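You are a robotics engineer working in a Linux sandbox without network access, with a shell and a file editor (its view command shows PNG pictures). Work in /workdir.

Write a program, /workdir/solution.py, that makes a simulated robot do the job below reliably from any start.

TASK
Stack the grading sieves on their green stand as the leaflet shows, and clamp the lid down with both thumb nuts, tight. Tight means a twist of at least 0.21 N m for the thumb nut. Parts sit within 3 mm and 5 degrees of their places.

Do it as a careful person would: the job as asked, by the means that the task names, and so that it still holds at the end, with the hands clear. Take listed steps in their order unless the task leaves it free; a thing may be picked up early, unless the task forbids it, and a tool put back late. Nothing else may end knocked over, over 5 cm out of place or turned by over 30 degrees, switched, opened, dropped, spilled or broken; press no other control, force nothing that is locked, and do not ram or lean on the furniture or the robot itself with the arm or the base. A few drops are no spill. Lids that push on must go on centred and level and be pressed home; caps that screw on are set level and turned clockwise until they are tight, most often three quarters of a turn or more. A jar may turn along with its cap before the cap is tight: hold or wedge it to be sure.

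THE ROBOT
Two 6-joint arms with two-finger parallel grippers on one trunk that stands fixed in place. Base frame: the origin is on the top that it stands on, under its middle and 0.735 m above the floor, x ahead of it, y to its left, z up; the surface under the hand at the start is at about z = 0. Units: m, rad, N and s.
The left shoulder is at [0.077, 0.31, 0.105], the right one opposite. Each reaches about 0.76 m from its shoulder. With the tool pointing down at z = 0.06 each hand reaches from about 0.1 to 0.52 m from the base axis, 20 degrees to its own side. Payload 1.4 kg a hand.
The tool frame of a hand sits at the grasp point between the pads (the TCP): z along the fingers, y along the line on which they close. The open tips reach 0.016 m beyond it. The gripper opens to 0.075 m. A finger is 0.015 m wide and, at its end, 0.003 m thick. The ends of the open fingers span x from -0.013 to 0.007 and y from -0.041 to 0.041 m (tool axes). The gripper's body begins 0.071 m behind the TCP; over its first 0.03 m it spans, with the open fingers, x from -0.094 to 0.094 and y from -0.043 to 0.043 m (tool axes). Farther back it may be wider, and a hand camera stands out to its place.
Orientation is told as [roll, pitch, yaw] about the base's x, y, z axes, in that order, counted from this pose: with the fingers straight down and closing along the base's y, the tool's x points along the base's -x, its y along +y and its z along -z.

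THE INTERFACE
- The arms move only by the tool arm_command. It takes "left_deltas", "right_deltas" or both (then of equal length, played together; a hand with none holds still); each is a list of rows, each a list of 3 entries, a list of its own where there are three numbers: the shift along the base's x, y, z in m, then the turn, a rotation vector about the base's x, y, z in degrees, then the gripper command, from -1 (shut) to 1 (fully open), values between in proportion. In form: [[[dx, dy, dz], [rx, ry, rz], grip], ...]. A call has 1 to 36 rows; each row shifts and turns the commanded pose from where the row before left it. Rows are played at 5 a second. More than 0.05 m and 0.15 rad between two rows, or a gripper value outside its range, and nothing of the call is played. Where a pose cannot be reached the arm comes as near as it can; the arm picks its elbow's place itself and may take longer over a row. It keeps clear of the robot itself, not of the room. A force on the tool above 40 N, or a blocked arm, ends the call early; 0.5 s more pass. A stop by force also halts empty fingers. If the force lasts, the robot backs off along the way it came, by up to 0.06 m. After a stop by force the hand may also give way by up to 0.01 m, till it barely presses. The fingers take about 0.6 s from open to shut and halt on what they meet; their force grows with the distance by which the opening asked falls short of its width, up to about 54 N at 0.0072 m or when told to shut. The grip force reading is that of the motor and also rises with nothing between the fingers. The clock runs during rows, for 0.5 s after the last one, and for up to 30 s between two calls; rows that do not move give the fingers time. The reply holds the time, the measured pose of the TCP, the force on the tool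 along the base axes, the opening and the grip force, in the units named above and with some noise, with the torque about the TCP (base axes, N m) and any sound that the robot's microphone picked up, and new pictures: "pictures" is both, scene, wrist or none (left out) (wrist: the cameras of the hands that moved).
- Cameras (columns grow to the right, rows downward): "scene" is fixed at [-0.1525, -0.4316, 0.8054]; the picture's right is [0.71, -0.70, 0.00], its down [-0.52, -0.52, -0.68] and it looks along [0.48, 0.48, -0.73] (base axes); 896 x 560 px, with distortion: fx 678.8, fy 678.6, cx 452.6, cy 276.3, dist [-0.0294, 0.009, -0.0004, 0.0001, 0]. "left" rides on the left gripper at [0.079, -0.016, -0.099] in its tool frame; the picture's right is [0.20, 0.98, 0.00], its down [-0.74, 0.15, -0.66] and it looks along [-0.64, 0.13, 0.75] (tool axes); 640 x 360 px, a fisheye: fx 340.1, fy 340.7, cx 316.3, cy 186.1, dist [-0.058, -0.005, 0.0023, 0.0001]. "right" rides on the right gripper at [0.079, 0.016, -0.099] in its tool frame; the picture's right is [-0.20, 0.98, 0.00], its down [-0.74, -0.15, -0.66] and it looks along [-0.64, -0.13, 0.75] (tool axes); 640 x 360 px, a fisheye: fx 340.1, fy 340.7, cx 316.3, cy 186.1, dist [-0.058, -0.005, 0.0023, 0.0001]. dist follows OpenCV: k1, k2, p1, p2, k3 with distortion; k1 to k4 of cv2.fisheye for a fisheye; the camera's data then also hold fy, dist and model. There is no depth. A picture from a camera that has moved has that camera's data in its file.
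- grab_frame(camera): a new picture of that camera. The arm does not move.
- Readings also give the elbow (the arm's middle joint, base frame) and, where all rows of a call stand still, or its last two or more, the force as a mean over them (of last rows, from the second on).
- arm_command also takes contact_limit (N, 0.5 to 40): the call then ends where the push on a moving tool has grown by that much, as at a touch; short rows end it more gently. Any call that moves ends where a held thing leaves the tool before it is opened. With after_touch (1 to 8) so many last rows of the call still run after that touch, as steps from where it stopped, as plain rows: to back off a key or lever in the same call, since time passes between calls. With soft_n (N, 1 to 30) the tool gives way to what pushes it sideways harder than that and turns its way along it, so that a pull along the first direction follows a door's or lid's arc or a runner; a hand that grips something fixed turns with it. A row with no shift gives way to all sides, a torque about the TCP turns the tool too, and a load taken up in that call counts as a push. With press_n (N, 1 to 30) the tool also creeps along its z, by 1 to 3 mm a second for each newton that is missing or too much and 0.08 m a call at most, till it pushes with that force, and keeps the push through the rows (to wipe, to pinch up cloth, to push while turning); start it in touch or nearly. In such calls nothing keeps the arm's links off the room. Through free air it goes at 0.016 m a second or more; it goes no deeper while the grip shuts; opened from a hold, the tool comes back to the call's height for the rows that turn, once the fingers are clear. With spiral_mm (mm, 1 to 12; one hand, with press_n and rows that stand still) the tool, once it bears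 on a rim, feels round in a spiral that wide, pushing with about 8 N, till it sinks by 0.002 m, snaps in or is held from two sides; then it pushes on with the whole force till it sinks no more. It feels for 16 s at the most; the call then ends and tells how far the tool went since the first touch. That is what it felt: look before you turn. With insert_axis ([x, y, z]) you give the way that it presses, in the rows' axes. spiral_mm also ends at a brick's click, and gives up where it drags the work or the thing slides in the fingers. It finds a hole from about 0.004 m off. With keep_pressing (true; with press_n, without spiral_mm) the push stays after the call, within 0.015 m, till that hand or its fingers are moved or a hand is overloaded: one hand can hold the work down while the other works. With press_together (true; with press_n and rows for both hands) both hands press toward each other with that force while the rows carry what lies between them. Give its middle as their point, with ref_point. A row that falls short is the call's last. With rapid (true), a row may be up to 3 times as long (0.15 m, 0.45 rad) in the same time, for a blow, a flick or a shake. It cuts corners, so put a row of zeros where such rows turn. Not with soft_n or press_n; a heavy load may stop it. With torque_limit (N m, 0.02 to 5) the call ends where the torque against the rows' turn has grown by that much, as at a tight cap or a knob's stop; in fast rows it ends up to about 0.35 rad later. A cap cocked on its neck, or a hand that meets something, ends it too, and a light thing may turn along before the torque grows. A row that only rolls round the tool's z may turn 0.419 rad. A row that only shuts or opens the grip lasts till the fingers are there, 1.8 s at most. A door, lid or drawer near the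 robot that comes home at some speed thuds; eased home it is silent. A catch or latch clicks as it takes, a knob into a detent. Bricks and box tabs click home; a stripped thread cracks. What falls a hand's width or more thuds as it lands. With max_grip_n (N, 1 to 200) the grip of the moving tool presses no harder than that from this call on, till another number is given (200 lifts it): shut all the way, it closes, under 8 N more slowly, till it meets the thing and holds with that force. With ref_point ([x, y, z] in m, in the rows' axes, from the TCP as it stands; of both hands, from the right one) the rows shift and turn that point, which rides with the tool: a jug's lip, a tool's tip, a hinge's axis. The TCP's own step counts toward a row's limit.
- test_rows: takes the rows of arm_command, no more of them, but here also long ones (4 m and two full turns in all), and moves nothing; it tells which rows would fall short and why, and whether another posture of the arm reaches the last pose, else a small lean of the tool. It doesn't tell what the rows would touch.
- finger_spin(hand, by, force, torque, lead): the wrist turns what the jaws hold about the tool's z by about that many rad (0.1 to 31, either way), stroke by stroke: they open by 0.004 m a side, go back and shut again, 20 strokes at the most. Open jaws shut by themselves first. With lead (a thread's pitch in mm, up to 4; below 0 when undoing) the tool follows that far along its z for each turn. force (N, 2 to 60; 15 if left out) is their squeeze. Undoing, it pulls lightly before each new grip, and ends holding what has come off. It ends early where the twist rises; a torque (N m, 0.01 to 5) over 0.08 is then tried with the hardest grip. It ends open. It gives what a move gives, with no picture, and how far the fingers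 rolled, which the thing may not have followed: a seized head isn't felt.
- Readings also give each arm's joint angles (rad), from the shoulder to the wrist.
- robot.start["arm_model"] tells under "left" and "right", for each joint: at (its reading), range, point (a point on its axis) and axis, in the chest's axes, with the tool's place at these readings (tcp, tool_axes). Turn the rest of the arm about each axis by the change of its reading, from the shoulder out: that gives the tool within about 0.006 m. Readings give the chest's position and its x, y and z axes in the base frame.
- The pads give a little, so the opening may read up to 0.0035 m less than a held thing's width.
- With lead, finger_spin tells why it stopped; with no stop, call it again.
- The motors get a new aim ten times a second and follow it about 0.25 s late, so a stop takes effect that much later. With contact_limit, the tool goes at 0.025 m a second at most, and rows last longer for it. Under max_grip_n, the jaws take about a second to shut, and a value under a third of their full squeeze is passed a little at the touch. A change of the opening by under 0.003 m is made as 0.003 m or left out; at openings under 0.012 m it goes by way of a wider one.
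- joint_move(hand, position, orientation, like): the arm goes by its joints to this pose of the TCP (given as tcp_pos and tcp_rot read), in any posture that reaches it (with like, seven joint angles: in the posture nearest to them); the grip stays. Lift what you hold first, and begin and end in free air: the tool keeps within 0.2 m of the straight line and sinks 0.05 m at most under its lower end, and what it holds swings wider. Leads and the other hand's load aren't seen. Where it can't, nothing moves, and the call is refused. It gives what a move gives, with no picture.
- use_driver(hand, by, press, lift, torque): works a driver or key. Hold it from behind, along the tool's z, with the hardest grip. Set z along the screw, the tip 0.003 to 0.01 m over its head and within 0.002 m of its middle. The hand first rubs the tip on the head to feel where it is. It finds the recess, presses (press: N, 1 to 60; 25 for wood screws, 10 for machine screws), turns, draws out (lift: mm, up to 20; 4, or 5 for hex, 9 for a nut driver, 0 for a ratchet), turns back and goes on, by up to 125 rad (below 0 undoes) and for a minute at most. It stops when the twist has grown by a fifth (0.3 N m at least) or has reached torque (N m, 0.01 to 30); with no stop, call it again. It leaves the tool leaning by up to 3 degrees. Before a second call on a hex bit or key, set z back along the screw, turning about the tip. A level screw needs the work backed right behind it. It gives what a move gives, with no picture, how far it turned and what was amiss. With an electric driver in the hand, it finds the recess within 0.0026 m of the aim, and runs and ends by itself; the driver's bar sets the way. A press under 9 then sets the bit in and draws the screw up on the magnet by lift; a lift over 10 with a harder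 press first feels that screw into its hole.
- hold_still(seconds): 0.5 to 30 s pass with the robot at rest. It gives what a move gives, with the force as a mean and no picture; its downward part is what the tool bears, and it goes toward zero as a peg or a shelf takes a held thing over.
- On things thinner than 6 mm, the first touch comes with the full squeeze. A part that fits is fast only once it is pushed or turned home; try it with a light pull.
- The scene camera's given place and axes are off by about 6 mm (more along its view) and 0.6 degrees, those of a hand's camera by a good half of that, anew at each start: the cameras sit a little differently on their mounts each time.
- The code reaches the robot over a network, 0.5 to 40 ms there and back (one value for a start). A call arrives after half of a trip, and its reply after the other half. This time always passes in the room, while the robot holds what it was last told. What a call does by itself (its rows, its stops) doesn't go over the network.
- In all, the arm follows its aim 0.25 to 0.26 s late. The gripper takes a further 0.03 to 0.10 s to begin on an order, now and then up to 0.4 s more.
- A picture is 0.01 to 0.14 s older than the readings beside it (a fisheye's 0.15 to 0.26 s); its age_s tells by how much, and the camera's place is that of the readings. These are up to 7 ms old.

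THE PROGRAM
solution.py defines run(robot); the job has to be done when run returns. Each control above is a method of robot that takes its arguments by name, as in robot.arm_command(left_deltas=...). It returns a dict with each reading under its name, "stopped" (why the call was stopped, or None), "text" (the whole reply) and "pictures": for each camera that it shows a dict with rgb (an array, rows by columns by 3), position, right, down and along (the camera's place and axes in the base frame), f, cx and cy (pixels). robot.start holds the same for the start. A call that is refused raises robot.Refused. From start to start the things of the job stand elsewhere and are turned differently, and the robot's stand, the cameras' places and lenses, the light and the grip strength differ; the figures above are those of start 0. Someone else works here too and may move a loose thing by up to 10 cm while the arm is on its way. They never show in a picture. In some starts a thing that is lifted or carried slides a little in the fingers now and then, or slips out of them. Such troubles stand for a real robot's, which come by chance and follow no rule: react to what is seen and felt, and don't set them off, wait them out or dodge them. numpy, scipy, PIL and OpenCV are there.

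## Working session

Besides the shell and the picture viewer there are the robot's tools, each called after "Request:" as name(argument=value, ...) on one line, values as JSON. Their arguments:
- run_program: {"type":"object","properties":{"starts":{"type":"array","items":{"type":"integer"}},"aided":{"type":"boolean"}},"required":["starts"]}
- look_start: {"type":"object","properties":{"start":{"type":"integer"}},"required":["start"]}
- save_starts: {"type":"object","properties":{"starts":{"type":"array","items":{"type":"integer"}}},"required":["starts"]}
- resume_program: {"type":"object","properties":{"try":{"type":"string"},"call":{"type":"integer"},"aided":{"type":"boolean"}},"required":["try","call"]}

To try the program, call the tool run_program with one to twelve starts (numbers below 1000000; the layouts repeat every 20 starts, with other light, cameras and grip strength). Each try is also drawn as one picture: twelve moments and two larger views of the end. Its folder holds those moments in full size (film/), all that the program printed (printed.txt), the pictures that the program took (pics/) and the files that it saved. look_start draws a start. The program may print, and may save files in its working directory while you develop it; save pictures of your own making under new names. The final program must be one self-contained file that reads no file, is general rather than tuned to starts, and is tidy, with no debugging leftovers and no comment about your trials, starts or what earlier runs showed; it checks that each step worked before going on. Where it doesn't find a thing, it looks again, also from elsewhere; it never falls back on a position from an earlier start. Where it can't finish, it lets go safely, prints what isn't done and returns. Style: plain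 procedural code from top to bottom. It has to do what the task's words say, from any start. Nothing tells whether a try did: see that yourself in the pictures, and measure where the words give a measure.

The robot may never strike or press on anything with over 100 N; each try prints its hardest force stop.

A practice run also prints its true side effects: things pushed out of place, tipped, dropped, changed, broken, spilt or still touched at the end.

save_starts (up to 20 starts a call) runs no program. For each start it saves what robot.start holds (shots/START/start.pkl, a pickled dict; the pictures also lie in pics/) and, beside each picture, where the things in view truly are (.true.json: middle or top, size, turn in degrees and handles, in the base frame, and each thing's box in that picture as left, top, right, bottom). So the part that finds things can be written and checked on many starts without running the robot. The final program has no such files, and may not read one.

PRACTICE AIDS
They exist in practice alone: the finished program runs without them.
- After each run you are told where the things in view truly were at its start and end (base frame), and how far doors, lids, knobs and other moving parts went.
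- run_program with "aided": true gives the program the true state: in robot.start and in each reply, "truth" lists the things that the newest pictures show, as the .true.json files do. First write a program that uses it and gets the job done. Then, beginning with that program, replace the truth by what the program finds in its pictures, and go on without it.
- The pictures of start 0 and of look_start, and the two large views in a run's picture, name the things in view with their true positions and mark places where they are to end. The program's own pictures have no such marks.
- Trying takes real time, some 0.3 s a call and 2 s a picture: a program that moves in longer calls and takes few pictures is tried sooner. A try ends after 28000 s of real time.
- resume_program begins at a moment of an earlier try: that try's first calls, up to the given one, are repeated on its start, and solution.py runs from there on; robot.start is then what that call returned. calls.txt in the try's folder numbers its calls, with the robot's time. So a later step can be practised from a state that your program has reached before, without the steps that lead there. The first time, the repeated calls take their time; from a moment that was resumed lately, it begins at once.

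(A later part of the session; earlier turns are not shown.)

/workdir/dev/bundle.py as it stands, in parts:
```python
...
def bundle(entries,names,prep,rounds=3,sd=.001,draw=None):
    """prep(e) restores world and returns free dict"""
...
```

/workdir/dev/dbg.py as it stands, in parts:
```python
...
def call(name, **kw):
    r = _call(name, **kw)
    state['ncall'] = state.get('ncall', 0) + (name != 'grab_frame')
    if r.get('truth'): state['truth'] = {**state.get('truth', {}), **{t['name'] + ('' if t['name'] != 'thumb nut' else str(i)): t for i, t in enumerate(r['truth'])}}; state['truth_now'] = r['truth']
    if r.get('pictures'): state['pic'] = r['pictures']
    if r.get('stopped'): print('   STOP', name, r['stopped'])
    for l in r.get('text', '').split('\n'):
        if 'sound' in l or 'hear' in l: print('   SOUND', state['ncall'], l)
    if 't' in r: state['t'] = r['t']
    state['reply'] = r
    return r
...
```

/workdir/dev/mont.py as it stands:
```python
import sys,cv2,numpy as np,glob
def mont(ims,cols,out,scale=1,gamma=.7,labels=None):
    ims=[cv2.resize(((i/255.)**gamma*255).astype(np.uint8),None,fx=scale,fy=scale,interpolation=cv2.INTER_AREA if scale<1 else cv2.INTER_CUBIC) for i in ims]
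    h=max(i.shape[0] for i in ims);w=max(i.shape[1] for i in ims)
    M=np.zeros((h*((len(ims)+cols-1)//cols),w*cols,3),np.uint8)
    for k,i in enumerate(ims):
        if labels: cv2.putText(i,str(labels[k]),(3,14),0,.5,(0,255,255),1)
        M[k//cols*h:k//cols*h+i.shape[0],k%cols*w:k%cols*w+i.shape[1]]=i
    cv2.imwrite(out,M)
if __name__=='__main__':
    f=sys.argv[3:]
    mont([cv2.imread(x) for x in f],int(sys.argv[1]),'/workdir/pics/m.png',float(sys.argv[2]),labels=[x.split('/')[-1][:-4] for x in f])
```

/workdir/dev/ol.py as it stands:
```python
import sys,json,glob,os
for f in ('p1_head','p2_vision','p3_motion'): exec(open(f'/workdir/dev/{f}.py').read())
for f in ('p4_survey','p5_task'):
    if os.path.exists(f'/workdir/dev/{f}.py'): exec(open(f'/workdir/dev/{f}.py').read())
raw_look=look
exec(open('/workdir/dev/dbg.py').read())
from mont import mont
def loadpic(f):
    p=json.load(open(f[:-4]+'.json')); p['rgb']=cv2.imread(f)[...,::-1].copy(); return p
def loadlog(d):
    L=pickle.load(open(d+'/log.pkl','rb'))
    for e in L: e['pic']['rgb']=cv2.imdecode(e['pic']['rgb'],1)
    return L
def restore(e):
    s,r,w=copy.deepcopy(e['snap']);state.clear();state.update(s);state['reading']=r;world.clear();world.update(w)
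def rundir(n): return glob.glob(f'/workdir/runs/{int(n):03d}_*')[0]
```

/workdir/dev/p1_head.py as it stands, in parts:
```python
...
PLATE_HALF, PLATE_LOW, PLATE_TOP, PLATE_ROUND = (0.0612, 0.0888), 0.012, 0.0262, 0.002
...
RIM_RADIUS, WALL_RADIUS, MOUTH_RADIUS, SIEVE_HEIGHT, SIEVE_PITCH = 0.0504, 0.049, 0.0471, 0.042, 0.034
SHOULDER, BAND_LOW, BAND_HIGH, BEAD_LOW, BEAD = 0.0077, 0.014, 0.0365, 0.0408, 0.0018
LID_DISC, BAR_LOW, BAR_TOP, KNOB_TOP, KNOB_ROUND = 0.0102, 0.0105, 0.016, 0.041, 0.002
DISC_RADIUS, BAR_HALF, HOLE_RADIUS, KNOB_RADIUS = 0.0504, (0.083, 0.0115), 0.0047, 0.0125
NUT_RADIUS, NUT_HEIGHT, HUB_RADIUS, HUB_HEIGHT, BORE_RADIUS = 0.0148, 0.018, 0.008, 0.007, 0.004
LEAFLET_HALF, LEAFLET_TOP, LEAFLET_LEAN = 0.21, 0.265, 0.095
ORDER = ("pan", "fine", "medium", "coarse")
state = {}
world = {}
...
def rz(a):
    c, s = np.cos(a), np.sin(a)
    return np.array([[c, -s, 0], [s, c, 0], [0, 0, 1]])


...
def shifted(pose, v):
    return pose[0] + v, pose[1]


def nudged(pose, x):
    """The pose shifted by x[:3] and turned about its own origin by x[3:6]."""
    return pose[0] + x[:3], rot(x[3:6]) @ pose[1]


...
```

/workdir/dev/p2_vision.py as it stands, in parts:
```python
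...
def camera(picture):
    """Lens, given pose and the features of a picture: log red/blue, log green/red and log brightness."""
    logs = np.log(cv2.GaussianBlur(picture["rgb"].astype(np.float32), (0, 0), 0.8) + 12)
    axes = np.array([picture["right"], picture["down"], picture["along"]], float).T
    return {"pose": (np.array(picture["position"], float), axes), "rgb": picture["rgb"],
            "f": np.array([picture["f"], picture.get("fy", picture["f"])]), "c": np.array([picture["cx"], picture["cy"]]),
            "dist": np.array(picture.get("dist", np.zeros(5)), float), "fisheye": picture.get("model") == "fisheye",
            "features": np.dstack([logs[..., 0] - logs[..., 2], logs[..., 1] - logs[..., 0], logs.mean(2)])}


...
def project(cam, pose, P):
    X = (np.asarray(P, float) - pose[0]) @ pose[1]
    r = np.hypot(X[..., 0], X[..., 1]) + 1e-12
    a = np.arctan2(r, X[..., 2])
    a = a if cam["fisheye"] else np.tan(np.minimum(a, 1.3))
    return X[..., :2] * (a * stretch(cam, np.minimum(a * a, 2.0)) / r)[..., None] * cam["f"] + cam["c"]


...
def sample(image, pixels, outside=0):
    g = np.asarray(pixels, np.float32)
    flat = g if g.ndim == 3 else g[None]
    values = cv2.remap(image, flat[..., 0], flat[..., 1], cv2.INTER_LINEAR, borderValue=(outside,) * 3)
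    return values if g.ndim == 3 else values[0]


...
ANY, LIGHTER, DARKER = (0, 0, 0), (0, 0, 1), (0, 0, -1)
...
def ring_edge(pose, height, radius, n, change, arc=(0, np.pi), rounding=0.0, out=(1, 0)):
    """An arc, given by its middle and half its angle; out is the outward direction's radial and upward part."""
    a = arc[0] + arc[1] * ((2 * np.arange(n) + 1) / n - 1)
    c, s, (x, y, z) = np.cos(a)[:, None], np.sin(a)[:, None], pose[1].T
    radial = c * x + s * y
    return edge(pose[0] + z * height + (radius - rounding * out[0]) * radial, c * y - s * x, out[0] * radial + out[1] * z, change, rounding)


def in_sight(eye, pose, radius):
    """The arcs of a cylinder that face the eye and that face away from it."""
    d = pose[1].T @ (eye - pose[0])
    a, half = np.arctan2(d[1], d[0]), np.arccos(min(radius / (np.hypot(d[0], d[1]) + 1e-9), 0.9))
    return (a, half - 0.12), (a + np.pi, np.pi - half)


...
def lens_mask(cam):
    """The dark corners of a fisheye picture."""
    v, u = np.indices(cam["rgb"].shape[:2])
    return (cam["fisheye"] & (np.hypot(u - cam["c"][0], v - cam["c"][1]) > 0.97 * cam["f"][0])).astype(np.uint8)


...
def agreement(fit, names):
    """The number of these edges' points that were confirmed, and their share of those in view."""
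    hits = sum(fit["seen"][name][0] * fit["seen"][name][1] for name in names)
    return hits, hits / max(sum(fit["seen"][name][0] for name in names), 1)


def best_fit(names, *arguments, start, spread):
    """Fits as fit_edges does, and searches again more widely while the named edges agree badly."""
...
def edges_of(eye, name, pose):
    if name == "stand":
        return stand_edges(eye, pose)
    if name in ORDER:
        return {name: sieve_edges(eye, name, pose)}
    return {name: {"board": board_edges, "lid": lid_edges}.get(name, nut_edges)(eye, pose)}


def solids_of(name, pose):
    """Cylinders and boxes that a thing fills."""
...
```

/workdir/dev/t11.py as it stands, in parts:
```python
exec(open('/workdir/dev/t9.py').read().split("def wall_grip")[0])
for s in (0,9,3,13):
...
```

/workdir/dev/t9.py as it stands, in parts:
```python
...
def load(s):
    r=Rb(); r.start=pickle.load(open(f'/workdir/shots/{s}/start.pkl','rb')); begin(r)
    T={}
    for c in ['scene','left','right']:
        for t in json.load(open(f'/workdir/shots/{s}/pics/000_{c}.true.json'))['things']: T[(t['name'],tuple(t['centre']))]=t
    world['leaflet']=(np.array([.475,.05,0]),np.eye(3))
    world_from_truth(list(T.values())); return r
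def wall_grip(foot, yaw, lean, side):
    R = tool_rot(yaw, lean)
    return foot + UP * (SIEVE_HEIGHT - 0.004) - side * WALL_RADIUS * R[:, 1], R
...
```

View /workdir/pics/m.png

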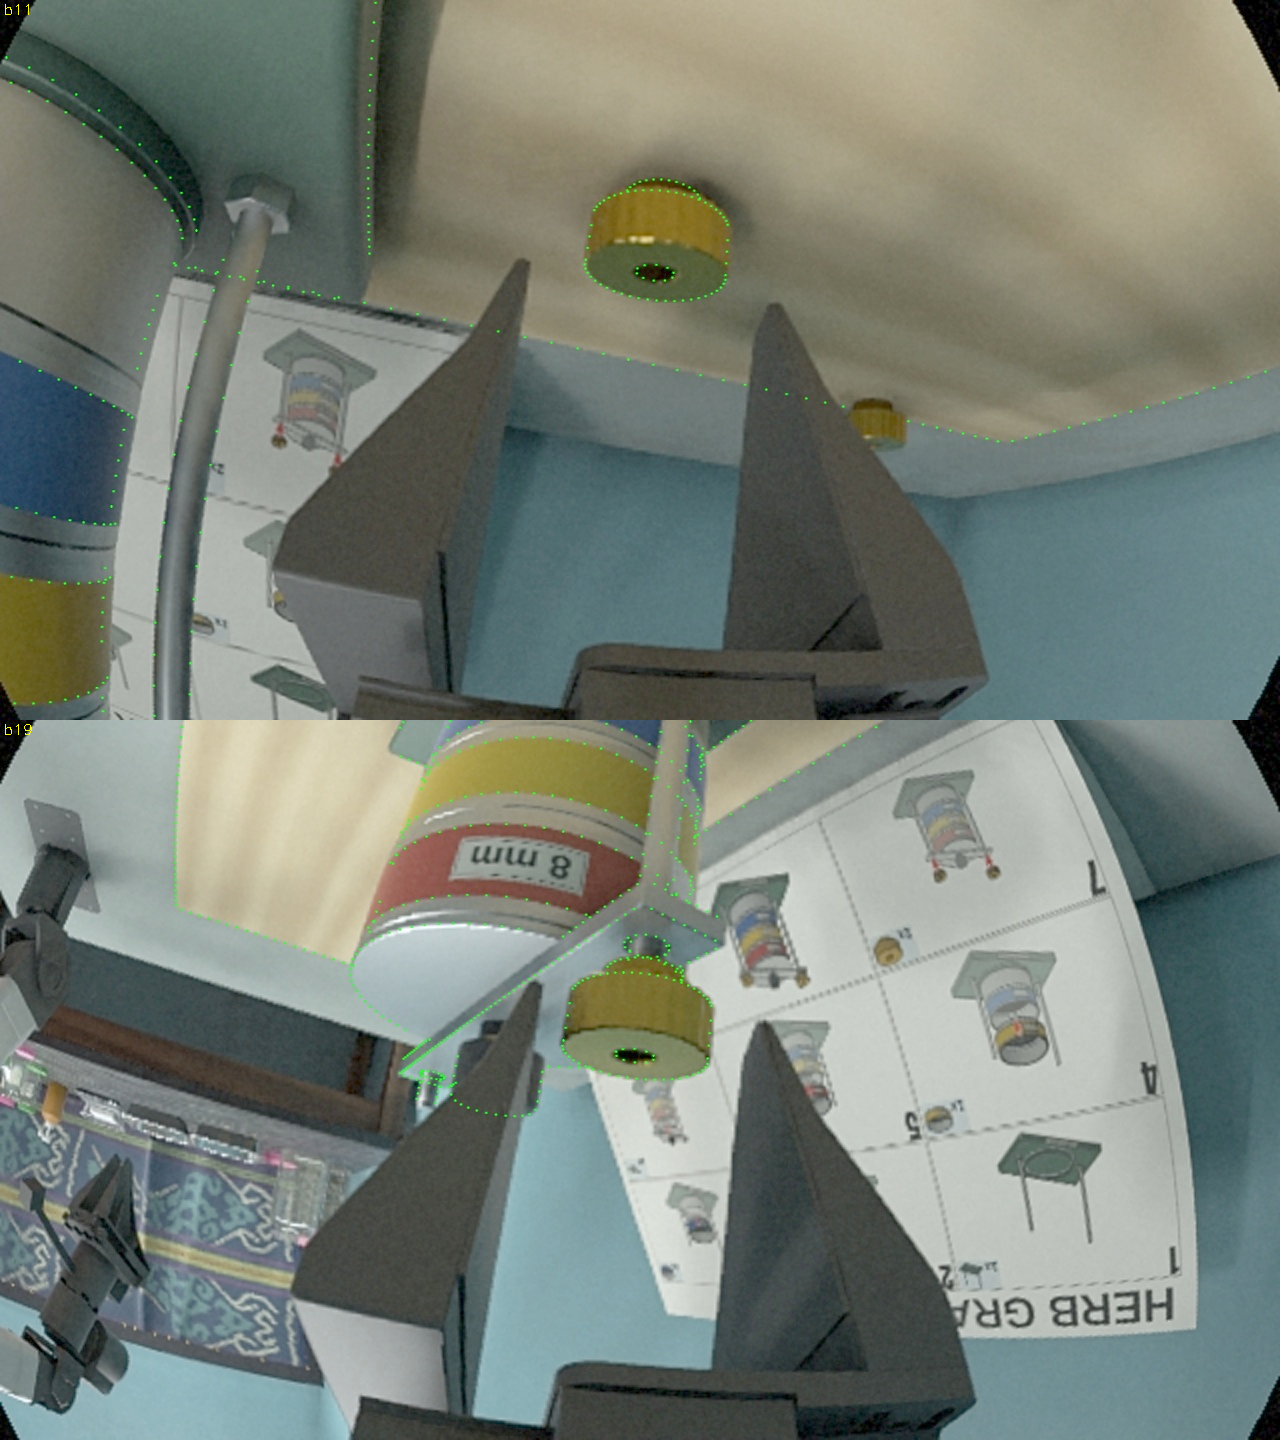

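```bash
cd /workdir/dev; python3 - <<'EOF'
h=open('p1_head.py').read()
h=h.replace('LID_DISC, BAR_LOW, BAR_TOP, KNOB_TOP, KNOB_ROUND = 0.0102, 0.0105, 0.016, 0.041, 0.002','LID_DISC, BAR_LOW, BAR_TOP, KNOB_TOP, KNOB_ROUND = 0.0106, 0.0107, 0.0167, 0.0404, 0.002')
h=h.replace('0.0504, (0.083, 0.0115), 0.0047, 0.0125','0.0503, (0.0828, 0.0106), 0.0049, 0.0127')
h=h.replace('0.0148, 0.018, 0.008, 0.007, 0.004','0.0144, 0.0177, 0.0081, 0.0067, 0.0039')
open('p1_head.py','w').write(h)
EOF
cat > t13.py <<'EOF'
exec(open('/workdir/dev/bundle.py').read())
E=[]
for r in (7,8,9):
    for i,e in enumerate(loadlog(rundir(r))):
        e['id']=(r,i)
        if e['seen']['plate'][0]>20 and (r>7 or i%2==0): E.append(e)
START={'pan':(.281,-.074),'fine':(.303,.426),'medium':(.337,-.286),'coarse':(.281,.266)}
SDX=SDY=0.
_se=stand_edges
def stand_edges(eye,pose): return _se(eye,shifted(pose,np.array([SDX,SDY,0])))
def prep(e):
    restore(e); r,i=e['id']; free={}; world['sure']=set()
    for n,k in enumerate(ORDER):
        if k in world['stack']: world['things'][k]=(np.array([.3924,.096,.027+.034*n]),np.eye(3)); free[k]=[.0006,.0006,0,0,0,0]
        elif k in world['things']: world['things'][k]=(np.r_[START[k],.009],np.eye(3)); world['sure'].add(k)
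    h=state['held'][e['hand']]
    if r==8 and i<3: world['things']['lid']=(np.array([.441,-.109,.009]),rz(np.radians(-78))); free['lid']=[.0004,.0004,0,0,0,.01]
    if r==9 and i in (1,2,3): world['things']['nut1']=(np.array([.389,.248,.009]),np.eye(3)); free['nut1']=[.0003,.0003,0,0,0,0]
    return free
PLATE_HALF=(.0622,.0897); PLATE_ROUND=.004; PLATE_LOW=.011; PLATE_TOP=.0268
bundle(E,['SDX','SDY','PLATE_HALF[0]','PLATE_HALF[1]','PLATE_LOW','PLATE_TOP','PLATE_ROUND','SEAT_INNER','SEAT_OUTER','SEAT_TOP','ROD_OFFSET'],prep,5,draw=True)
EOF
time python3 t13.py | cut -c1-250
```

```text
round 0 {'SDX': 0.37, 'SDY': -0.12, 'PLATE_HALF[0]': 61.52, 'PLATE_HALF[1]': 89.12, 'PLATE_LOW': 11.73, 'PLATE_TOP': 26.3, 'PLATE_ROUND': 2.88, 'SEAT_INNER': 47.33, 'SEAT_OUTER': 54.05, 'SEAT_TOP': 33.14, 'ROD_OFFSET': 70.1}
round 1 {'SDX': 0.47, 'SDY': -0.19, 'PLATE_HALF[0]': 61.26, 'PLATE_HALF[1]': 88.78, 'PLATE_LOW': 11.96, 'PLATE_TOP': 26.15, 'PLATE_ROUND': 2.25, 'SEAT_INNER': 47.5, 'SEAT_OUTER': 54.12, 'SEAT_TOP': 33.14, 'ROD_OFFSET': 70.14}
round 2 {'SDX': 0.49, 'SDY': -0.25, 'PLATE_HALF[0]': 61.12, 'PLATE_HALF[1]': 88.58, 'PLATE_LOW': 12.11, 'PLATE_TOP': 26.07, 'PLATE_ROUND': 1.86, 'SEAT_INNER': 47.63, 'SEAT_OUTER': 54.16, 'SEAT_TOP': 33.13, 'ROD_OFFSET': 70.18}
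round 3 {'SDX': 0.47, 'SDY': -0.27, 'PLATE_HALF[0]': 61.04, 'PLATE_HALF[1]': 88.48, 'PLATE_LOW': 12.19, 'PLATE_TOP': 26.01, 'PLATE_ROUND': 1.58, 'SEAT_INNER': 47.71, 'SEAT_OUTER': 54.18, 'SEAT_TOP': 33.15, 'ROD_OFFSET': 70.2}
0 r 0.85 pan:101/0.81 fine:100/0.73 medium:156/0.84 coarse:140/0.77 board:97/0.97 plate:80/1.00 seat:19/1.00 rods:14/1.00
1 l 0.89 pan:94/0.90 medium:104/0.85 board:55/0.91 plate:34/0.97 rods:15/0.93
2 l 0.82 medium:25/0.84 board:58/0.71 plate:30/1.00 rods:1/1.00
3 l 0.7 medium:107/0.83 board:78/0.71 plate:84/0.54 seat:40/0.50 rods:47/0.83
4 l 0.74 medium:99/0.85 board:77/0.71 plate:90/0.64 seat:40/0.65 rods:27/0.93
5 l 0.8 fine:98/0.84 coarse:21/0.95 pan:33/0.67 board:55/0.93 plate:35/0.49 seat:7/0.57 rods:22/0.91 ('pan', array([392.3,  96. ,  27. ]))
6 l 0.71 coarse:34/0.88 pan:10/1.00 board:62/0.68 plate:36/0.47 seat:6/0.50 rods:10/1.00 ('pan', array([392.4,  96.1,  27. ]))
7 l 0.74 medium:133/0.75 pan:104/0.68 board:75/0.72 plate:38/0.87 seat:5/0.80 rods:51/0.71 tips:20/0.85 ('pan', array([392.2,  96. ,  27. ]))
8 l 0.79 medium:128/0.80 pan:102/0.63 board:65/0.88 plate:44/0.89 seat:15/0.93 rods:45/0.89 ('pan', array([392.2,  96.1,  27. ]))
9 r 0.83 medium:107/0.88 coarse:119/0.68 pan:28/0.75 fine:63/0.84 board:85/0.98 plate:47/0.96 seat:18/0.56 rods:30/0.87 tips:2/1.00 ('pan', array([392.3,  95.8,  27. ])) ('fine', array([392.7,  96. ,  61. ]))
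10 r 0.78 coarse:118/0.66 pan:34/0.82 fine:122/0.76 board:111/0.74 plate:66/0.98 seat:18/0.61 rods:55/0.95 ('pan', array([392.4,  95.8,  27. ])) ('fine', array([392.6,  96. ,  61. ]))
11 r 0.3 coarse:156/0.24 fine:124/0.35 board:73/0.37 plate:29/0.03 rods:38/0.55 tips:20/0.05 ('pan', array([392.4,  96. ,  27. ])) ('fine', array([392.6,  96.1,  61. ]))
12 r 0.84 coarse:156/0.88 fine:123/0.67 board:70/0.94 plate:30/0.87 rods:33/0.94 tips:19/0.95 ('pan', array([392.4,  96. ,  27. ])) ('fine', array([392.5,  95.8,  61. ]))
13 l 0.87 coarse:112/0.88 pan:36/0.86 fine:60/0.92 medium:139/0.81 board:69/0.99 plate:88/0.78 seat:20/0.95 rods:64/0.95 tips:6/0.67 ('pan', array([392.1,  96.1,  27. ])) ('fine', array([392.8,  96.2,  61. ])) ('medium', array([392.8,  95.9,  95. ]))
14 l 0.83 pan:36/0.89 fine:60/0.90 medium:133/0.83 board:74/0.59 plate:90/0.83 seat:20/0.95 rods:71/0.93 tips:9/1.00 ('pan', array([392.2,  96.3,  27. ])) ('fine', array([392.9,  96.1,  61. ])) ('medium', array([392.4,  95.8,  95. ]))
15 l 0.77 pan:7/0.71 fine:30/0.67 medium:136/0.66 board:80/0.90 plate:26/0.81 rods:60/0.80 tips:24/1.00 ('pan', array([392.3,  95.9,  27. ])) ('fine', array([392.4,  96.1,  61. ])) ('medium', array([393. ,  96.2,  95. ]))
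16 l 0.93 lid:181/0.98 pan:10/0.90 board:57/0.95 plate:26/0.96 seat:4/0.00 rods:7/0.14 ('pan', array([392.6,  95.8,  27. ])) ('fine', array([392.4,  96. ,  61. ])) ('medium', array([392.4,  96. ,  95. ])) ('coarse', array([392.4,  96. , 129. ])) ('li
17 l 0.97 lid:203/0.98 board:49/0.96 plate:27/1.00 ('pan', array([392.4,  96. ,  27. ])) ('fine', array([392.4,  96. ,  61. ])) ('medium', array([392.4,  96. ,  95. ])) ('coarse', array([392.4,  96. , 129. ])) ('lid', array([ 441.2, -108.8,    9. ]))
18 l 0.94 lid:200/0.94 board:44/0.93 plate:24/1.00 ('pan', array([392.4,  96. ,  27. ])) ('fine', array([392.4,  96. ,  61. ])) ('medium', array([392.4,  96. ,  95. ])) ('coarse', array([392.4,  96. , 129. ])) ('lid', array([ 441.3, -108.9,    9. ]))
19 l 0.76 pan:6/0.83 board:59/0.63 plate:30/0.97 seat:5/0.80 rods:4/1.00 ('pan', array([392.5,  95.9,  27. ])) ('fine', array([392.4,  96. ,  61. ])) ('medium', array([392.4,  96. ,  95. ])) ('coarse', array([392.4,  96. , 129. ]))
20 l 0.5 pan:12/0.67 fine:43/0.60 medium:60/0.45 coarse:132/0.21 board:81/0.81 plate:32/0.72 rods:79/0.51 tips:48/0.54 ('pan', array([392.5,  96.5,  27. ])) ('fine', array([392.5,  96. ,  61. ])) ('medium', array([392.9,  96.1,  95. ])) ('coarse', ar
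21 l 0.91 nut1:73/1.00 pan:14/0.64 fine:30/0.90 medium:25/0.84 coarse:20/0.60 board:53/0.96 plate:25/0.92 seat:6/0.83 rods:40/0.97 tips:1/1.00 ('pan', array([392.4,  96.3,  27. ])) ('fine', array([392.4,  96.1,  61. ])) ('medium', array([392.3,  96.1
22 l 0.78 nut1:77/0.96 pan:19/0.68 fine:25/0.92 medium:21/0.76 coarse:2/0.00 board:45/0.82 plate:33/0.06 seat:11/1.00 rods:28/1.00 ('pan', array([392.3,  96.2,  27. ])) ('fine', array([392.3,  96.2,  61. ])) ('medium', array([392.3,  96. ,  95. ])) (
23 l 0.8 nut1:77/0.87 pan:19/0.74 fine:25/0.92 medium:13/0.69 board:36/1.00 plate:36/0.28 seat:11/1.00 rods:24/1.00 ('pan', array([392.2,  96.3,  27. ])) ('fine', array([392.3,  96.2,  61. ])) ('medium', array([392.4,  96. ,  95. ])) ('coarse', array
24 l 0.85 pan:16/0.62 fine:30/0.80 medium:25/0.80 coarse:20/0.65 board:50/0.90 plate:27/0.93 seat:7/0.86 rods:38/1.00 ('pan', array([392.3,  96.3,  27. ])) ('fine', array([392.4,  96.1,  61. ])) ('medium', array([392.3,  96.1,  95. ])) ('coarse', arr
round 4 {'SDX': 0.45, 'SDY': -0.28, 'PLATE_HALF[0]': 60.98, 'PLATE_HALF[1]': 88.4, 'PLATE_LOW': 12.26, 'PLATE_TOP': 25.95, 'PLATE_ROUND': 1.34, 'SEAT_INNER': 47.77, 'SEAT_OUTER': 54.18, 'SEAT_TOP': 33.15, 'ROD_OFFSET': 70.2}
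sd [0.13 0.1  0.17 0.14 0.28 0.23 0.61 0.6  0.18 0.17 0.07]
real	0m29.868s
user	0m34.088s
sys	0m0.132s
```

```bash
cd /workdir; python3 dev/mont.py 4 0.55 $(for s in $(seq 0 19); do echo shots/$s/pics/000_scene.png; done)
```

```text
(no output)
```

View /workdir/pics/m.png

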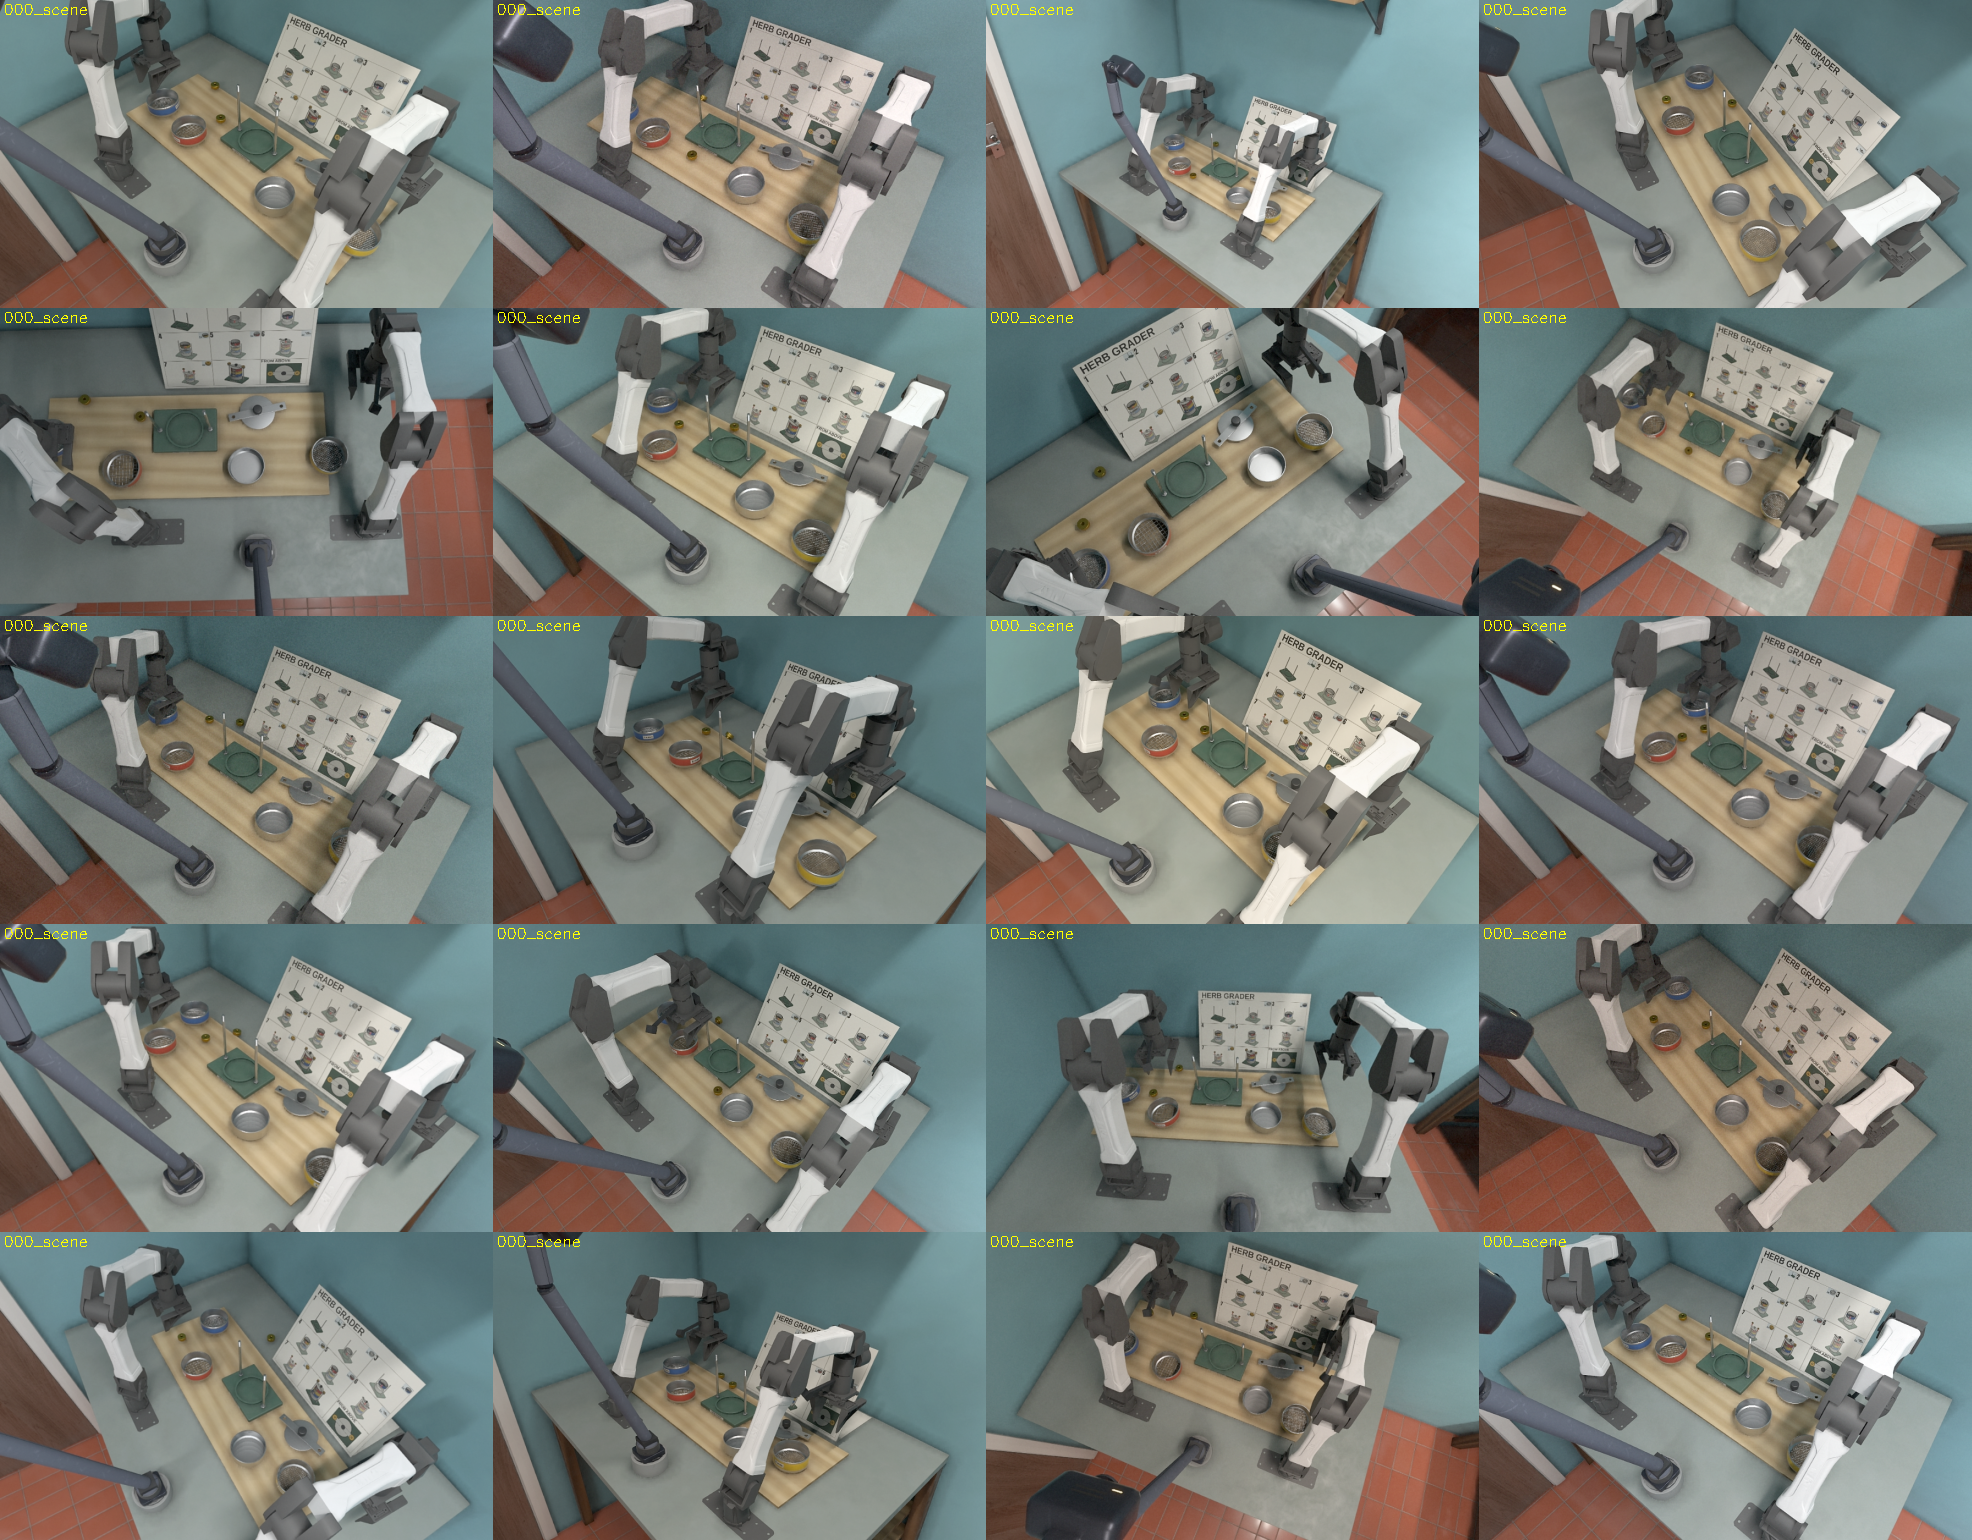

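```bash
cd /workdir/dev; cat > t14.py <<'EOF'
exec(open('/workdir/dev/t9.py').read().split("def wall_grip")[0])
ims=[]
for s in range(20):
    r=load(s); cam=camera(r.start['pictures']['scene'])
    world['stand']=(world['board'][0]+[.04,0,0],world['board'][1])
    def model(x):
        eye=nudged(cam['pose'],x); P={'board':world['board'],'stand':world['stand']}
        return eye,{a:e for k,p in P.items() for a,e in edges_of(eye[0],k,p).items()},[q for k,p in {**P,**world['things']}.items() for q in solids_of(k,p)]
    cov=np.diag([.007**2]*3+[.011**2]*3)
    f=best_fit(['board','plate'],cam,model,np.zeros(6),cov,lens_mask(cam),start=np.zeros(6),spread=cov)
    eye=nudged(cam['pose'],f['x'])
    F=lambda P: np.median(sample(cam['features'],project(cam,eye,P)),0)
    wood=F(world['board'][0]+np.c_[np.random.uniform(-.14,.14,300),np.random.uniform(-.39,.39,300),np.full(300,.009)])
    out=f"{s:2d} {agreement(f,['board','plate'])[1]:.2f} wood {np.round(wood,2)}"
    for k,p in sorted(world['things'].items()):
        if k in ORDER:
            c=F(ring_edge(p,.025,RIM_RADIUS,15,ANY,(in_sight(eye[0],p,.05)[0][0],1.))[:,:3])
        elif k=='lid': c=F(p[0][None]+[0,0,.033])
        else:
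            c=F(ring_edge(p,.014,.009,15,ANY)[:,:3]); u=project(cam,eye,p[0]+[0,0,.01]).astype(int)
            ims.append(cv2.resize(cam['rgb'][max(u[1]-24,0):u[1]+24,max(u[0]-24,0):u[0]+24,::-1],(144,144),interpolation=cv2.INTER_CUBIC))
        out+=f" {k[:3]} "+'%.2f,%.2f,%.1f'%tuple(c-wood)
    print(out)
mont(ims,10,'/workdir/pics/m.png',1)
EOF
python3 t14.py
```

```text
 0 0.87 wood [ 0.36 -0.11  4.59] coa 0.83,-0.82,-0.4 fin -1.11,0.45,-0.4 lid -0.38,0.16,-0.7 med 0.83,-0.07,0.1 nut 0.54,0.03,-0.9 nut 0.58,0.04,-0.9 pan 0.07,-0.02,-0.0
 1 0.83 wood [ 0.45 -0.17  4.68] coa 0.73,-0.77,-0.4 fin -0.40,0.13,0.6 lid -0.44,0.15,-0.7 med 0.67,-0.06,-0.4 nut 0.66,-0.03,-0.9 nut 0.55,-0.06,-0.5 pan 0.03,-0.01,0.0
 2 0.79 wood [ 0.35 -0.12  4.82] coa 0.83,-0.83,-0.4 fin -1.13,0.46,-0.4 lid -0.32,0.11,0.7 med 0.85,-0.09,-0.1 nut 0.83,-0.15,-1.0 nut 0.31,0.12,-0.9 pan 0.01,-0.01,-0.1
 3 0.88 wood [ 0.42 -0.13  4.64] coa 0.73,-0.76,-0.5 fin -1.20,0.48,-0.4 lid -0.45,0.16,-0.7 med 0.78,-0.09,-0.1 nut 0.43,0.08,-0.8 nut 0.49,0.07,-1.0 pan 0.04,-0.02,0.0
 4 0.90 wood [ 0.36 -0.11  4.5 ] coa 0.42,-0.44,-0.4 fin -0.40,0.13,-0.7 lid -0.42,0.14,-0.6 med 0.28,-0.04,-0.3 nut 0.49,0.11,-1.0 nut 0.63,0.00,-1.0 pan -0.08,0.02,-0.1
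 5 0.77 wood [ 0.37 -0.09  4.67] coa 0.82,-0.83,-0.4 fin -1.05,0.40,-0.6 lid -0.37,0.11,-0.7 med 0.80,-0.09,-0.3 nut 0.56,0.03,-0.9 nut 0.69,-0.03,-0.9 pan 0.10,-0.05,0.1
 6 0.93 wood [ 0.4  -0.11  4.6 ] coa 0.18,-0.19,-0.2 fin -0.75,0.23,-0.3 lid -0.43,0.15,-0.5 med 0.73,-0.07,-0.7 nut 0.61,0.03,-0.9 nut 0.53,0.08,-0.9 pan 0.02,-0.01,-0.2
 7 0.83 wood [ 0.46 -0.15  4.53] coa 0.39,-0.42,-0.3 fin -0.56,0.18,-0.6 lid -0.44,0.15,-0.6 med -0.01,0.02,-0.2 nut 0.70,-0.10,-0.6 nut 0.46,-0.07,-0.4 pan -0.06,0.00,0.0
 8 0.81 wood [ 0.43 -0.13  4.58] coa 0.72,-0.75,-0.5 fin -1.09,0.42,-0.5 lid -0.48,0.18,-0.7 med -0.39,0.12,0.5 nut 0.52,0.05,-1.0 nut 0.39,0.10,-1.0 pan 0.01,-0.01,-0.0
 9 0.82 wood [ 0.4  -0.11  4.52] coa 0.71,-0.74,-0.5 fin -1.07,0.40,-0.5 lid -0.46,0.20,-0.7 med 0.96,-0.09,-0.1 nut 0.56,0.04,-1.0 nut 0.43,-0.05,-0.4 pan -0.37,0.11,0.7
10 0.80 wood [ 0.5  -0.15  4.69] coa 0.77,-0.80,-0.4 fin -1.20,0.48,-0.4 lid -0.43,0.14,-0.7 med -0.39,0.11,0.8 nut 0.48,0.09,-0.9 nut 0.49,0.05,-1.0 pan 0.04,-0.03,0.0
11 0.76 wood [ 0.44 -0.15  4.6 ] coa 0.75,-0.80,-0.4 fin -1.10,0.39,-0.4 lid -0.44,0.15,-0.7 med 0.65,-0.07,-0.4 nut 0.49,0.07,-1.0 nut 0.39,0.05,-0.8 pan 0.02,-0.02,0.1
12 0.79 wood [ 0.42 -0.13  4.78] coa 0.76,-0.80,-0.6 fin -1.21,0.48,-0.6 lid -0.45,0.15,-0.8 med -0.39,0.12,0.6 nut 0.51,0.06,-1.0 nut 0.63,-0.04,-0.9 pan 0.02,-0.01,-0.0
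13 0.85 wood [ 0.41 -0.12  4.55] coa 0.72,-0.78,-0.5 fin -0.40,0.14,-0.7 lid -0.45,0.17,-0.7 med 0.68,-0.04,-0.2 nut 0.73,-0.07,-0.9 nut 0.51,-0.04,-0.9 pan 0.01,-0.01,0.0
14 0.82 wood [ 0.4  -0.11  4.53] coa 0.63,-0.63,-0.3 fin -0.39,0.12,-0.0 lid -0.42,0.15,-0.7 med 0.41,-0.05,-0.6 nut 0.52,0.08,-1.0 nut 0.41,0.09,-0.9 pan 0.00,-0.01,-0.1
15 0.86 wood [ 0.55 -0.21  4.48] coa 0.74,-0.77,-0.5 fin -1.19,0.47,-0.5 lid -0.50,0.16,-0.6 med 0.47,-0.04,-0.1 nut 0.54,0.04,-0.9 nut 0.46,0.05,-0.9 pan 0.01,-0.02,0.1
16 0.88 wood [ 0.39 -0.11  4.66] coa 0.70,-0.75,-0.4 fin -1.19,0.48,-0.5 lid -0.46,0.17,-0.7 med -0.40,0.12,-0.1 nut 0.44,0.09,-0.8 nut 0.42,0.09,-0.9 pan 0.01,-0.02,0.0
17 0.80 wood [ 0.45 -0.14  4.56] coa 0.78,-0.82,-0.5 fin -1.22,0.49,-0.5 lid -0.44,0.17,-0.9 med 0.99,-0.10,-0.2 nut 0.48,-0.05,-0.9 nut 0.47,0.06,-0.9 pan -0.38,0.12,0.7
18 0.80 wood [ 0.51 -0.18  4.5 ] coa 0.45,-0.48,-0.3 fin -0.96,0.34,-0.4 lid -0.50,0.19,-1.1 med 0.12,0.03,-0.4 nut -0.45,0.15,-0.9 nut 0.45,0.08,-0.9 pan -0.05,0.00,-0.1
19 0.80 wood [ 0.37 -0.11  4.67] coa 0.74,-0.79,-0.4 fin -1.17,0.46,-0.4 lid -0.45,0.16,-0.7 med -0.38,0.12,0.6 nut 0.49,0.07,-0.9 nut 0.32,0.07,-0.6 pan 0.02,-0.01,0.0
```

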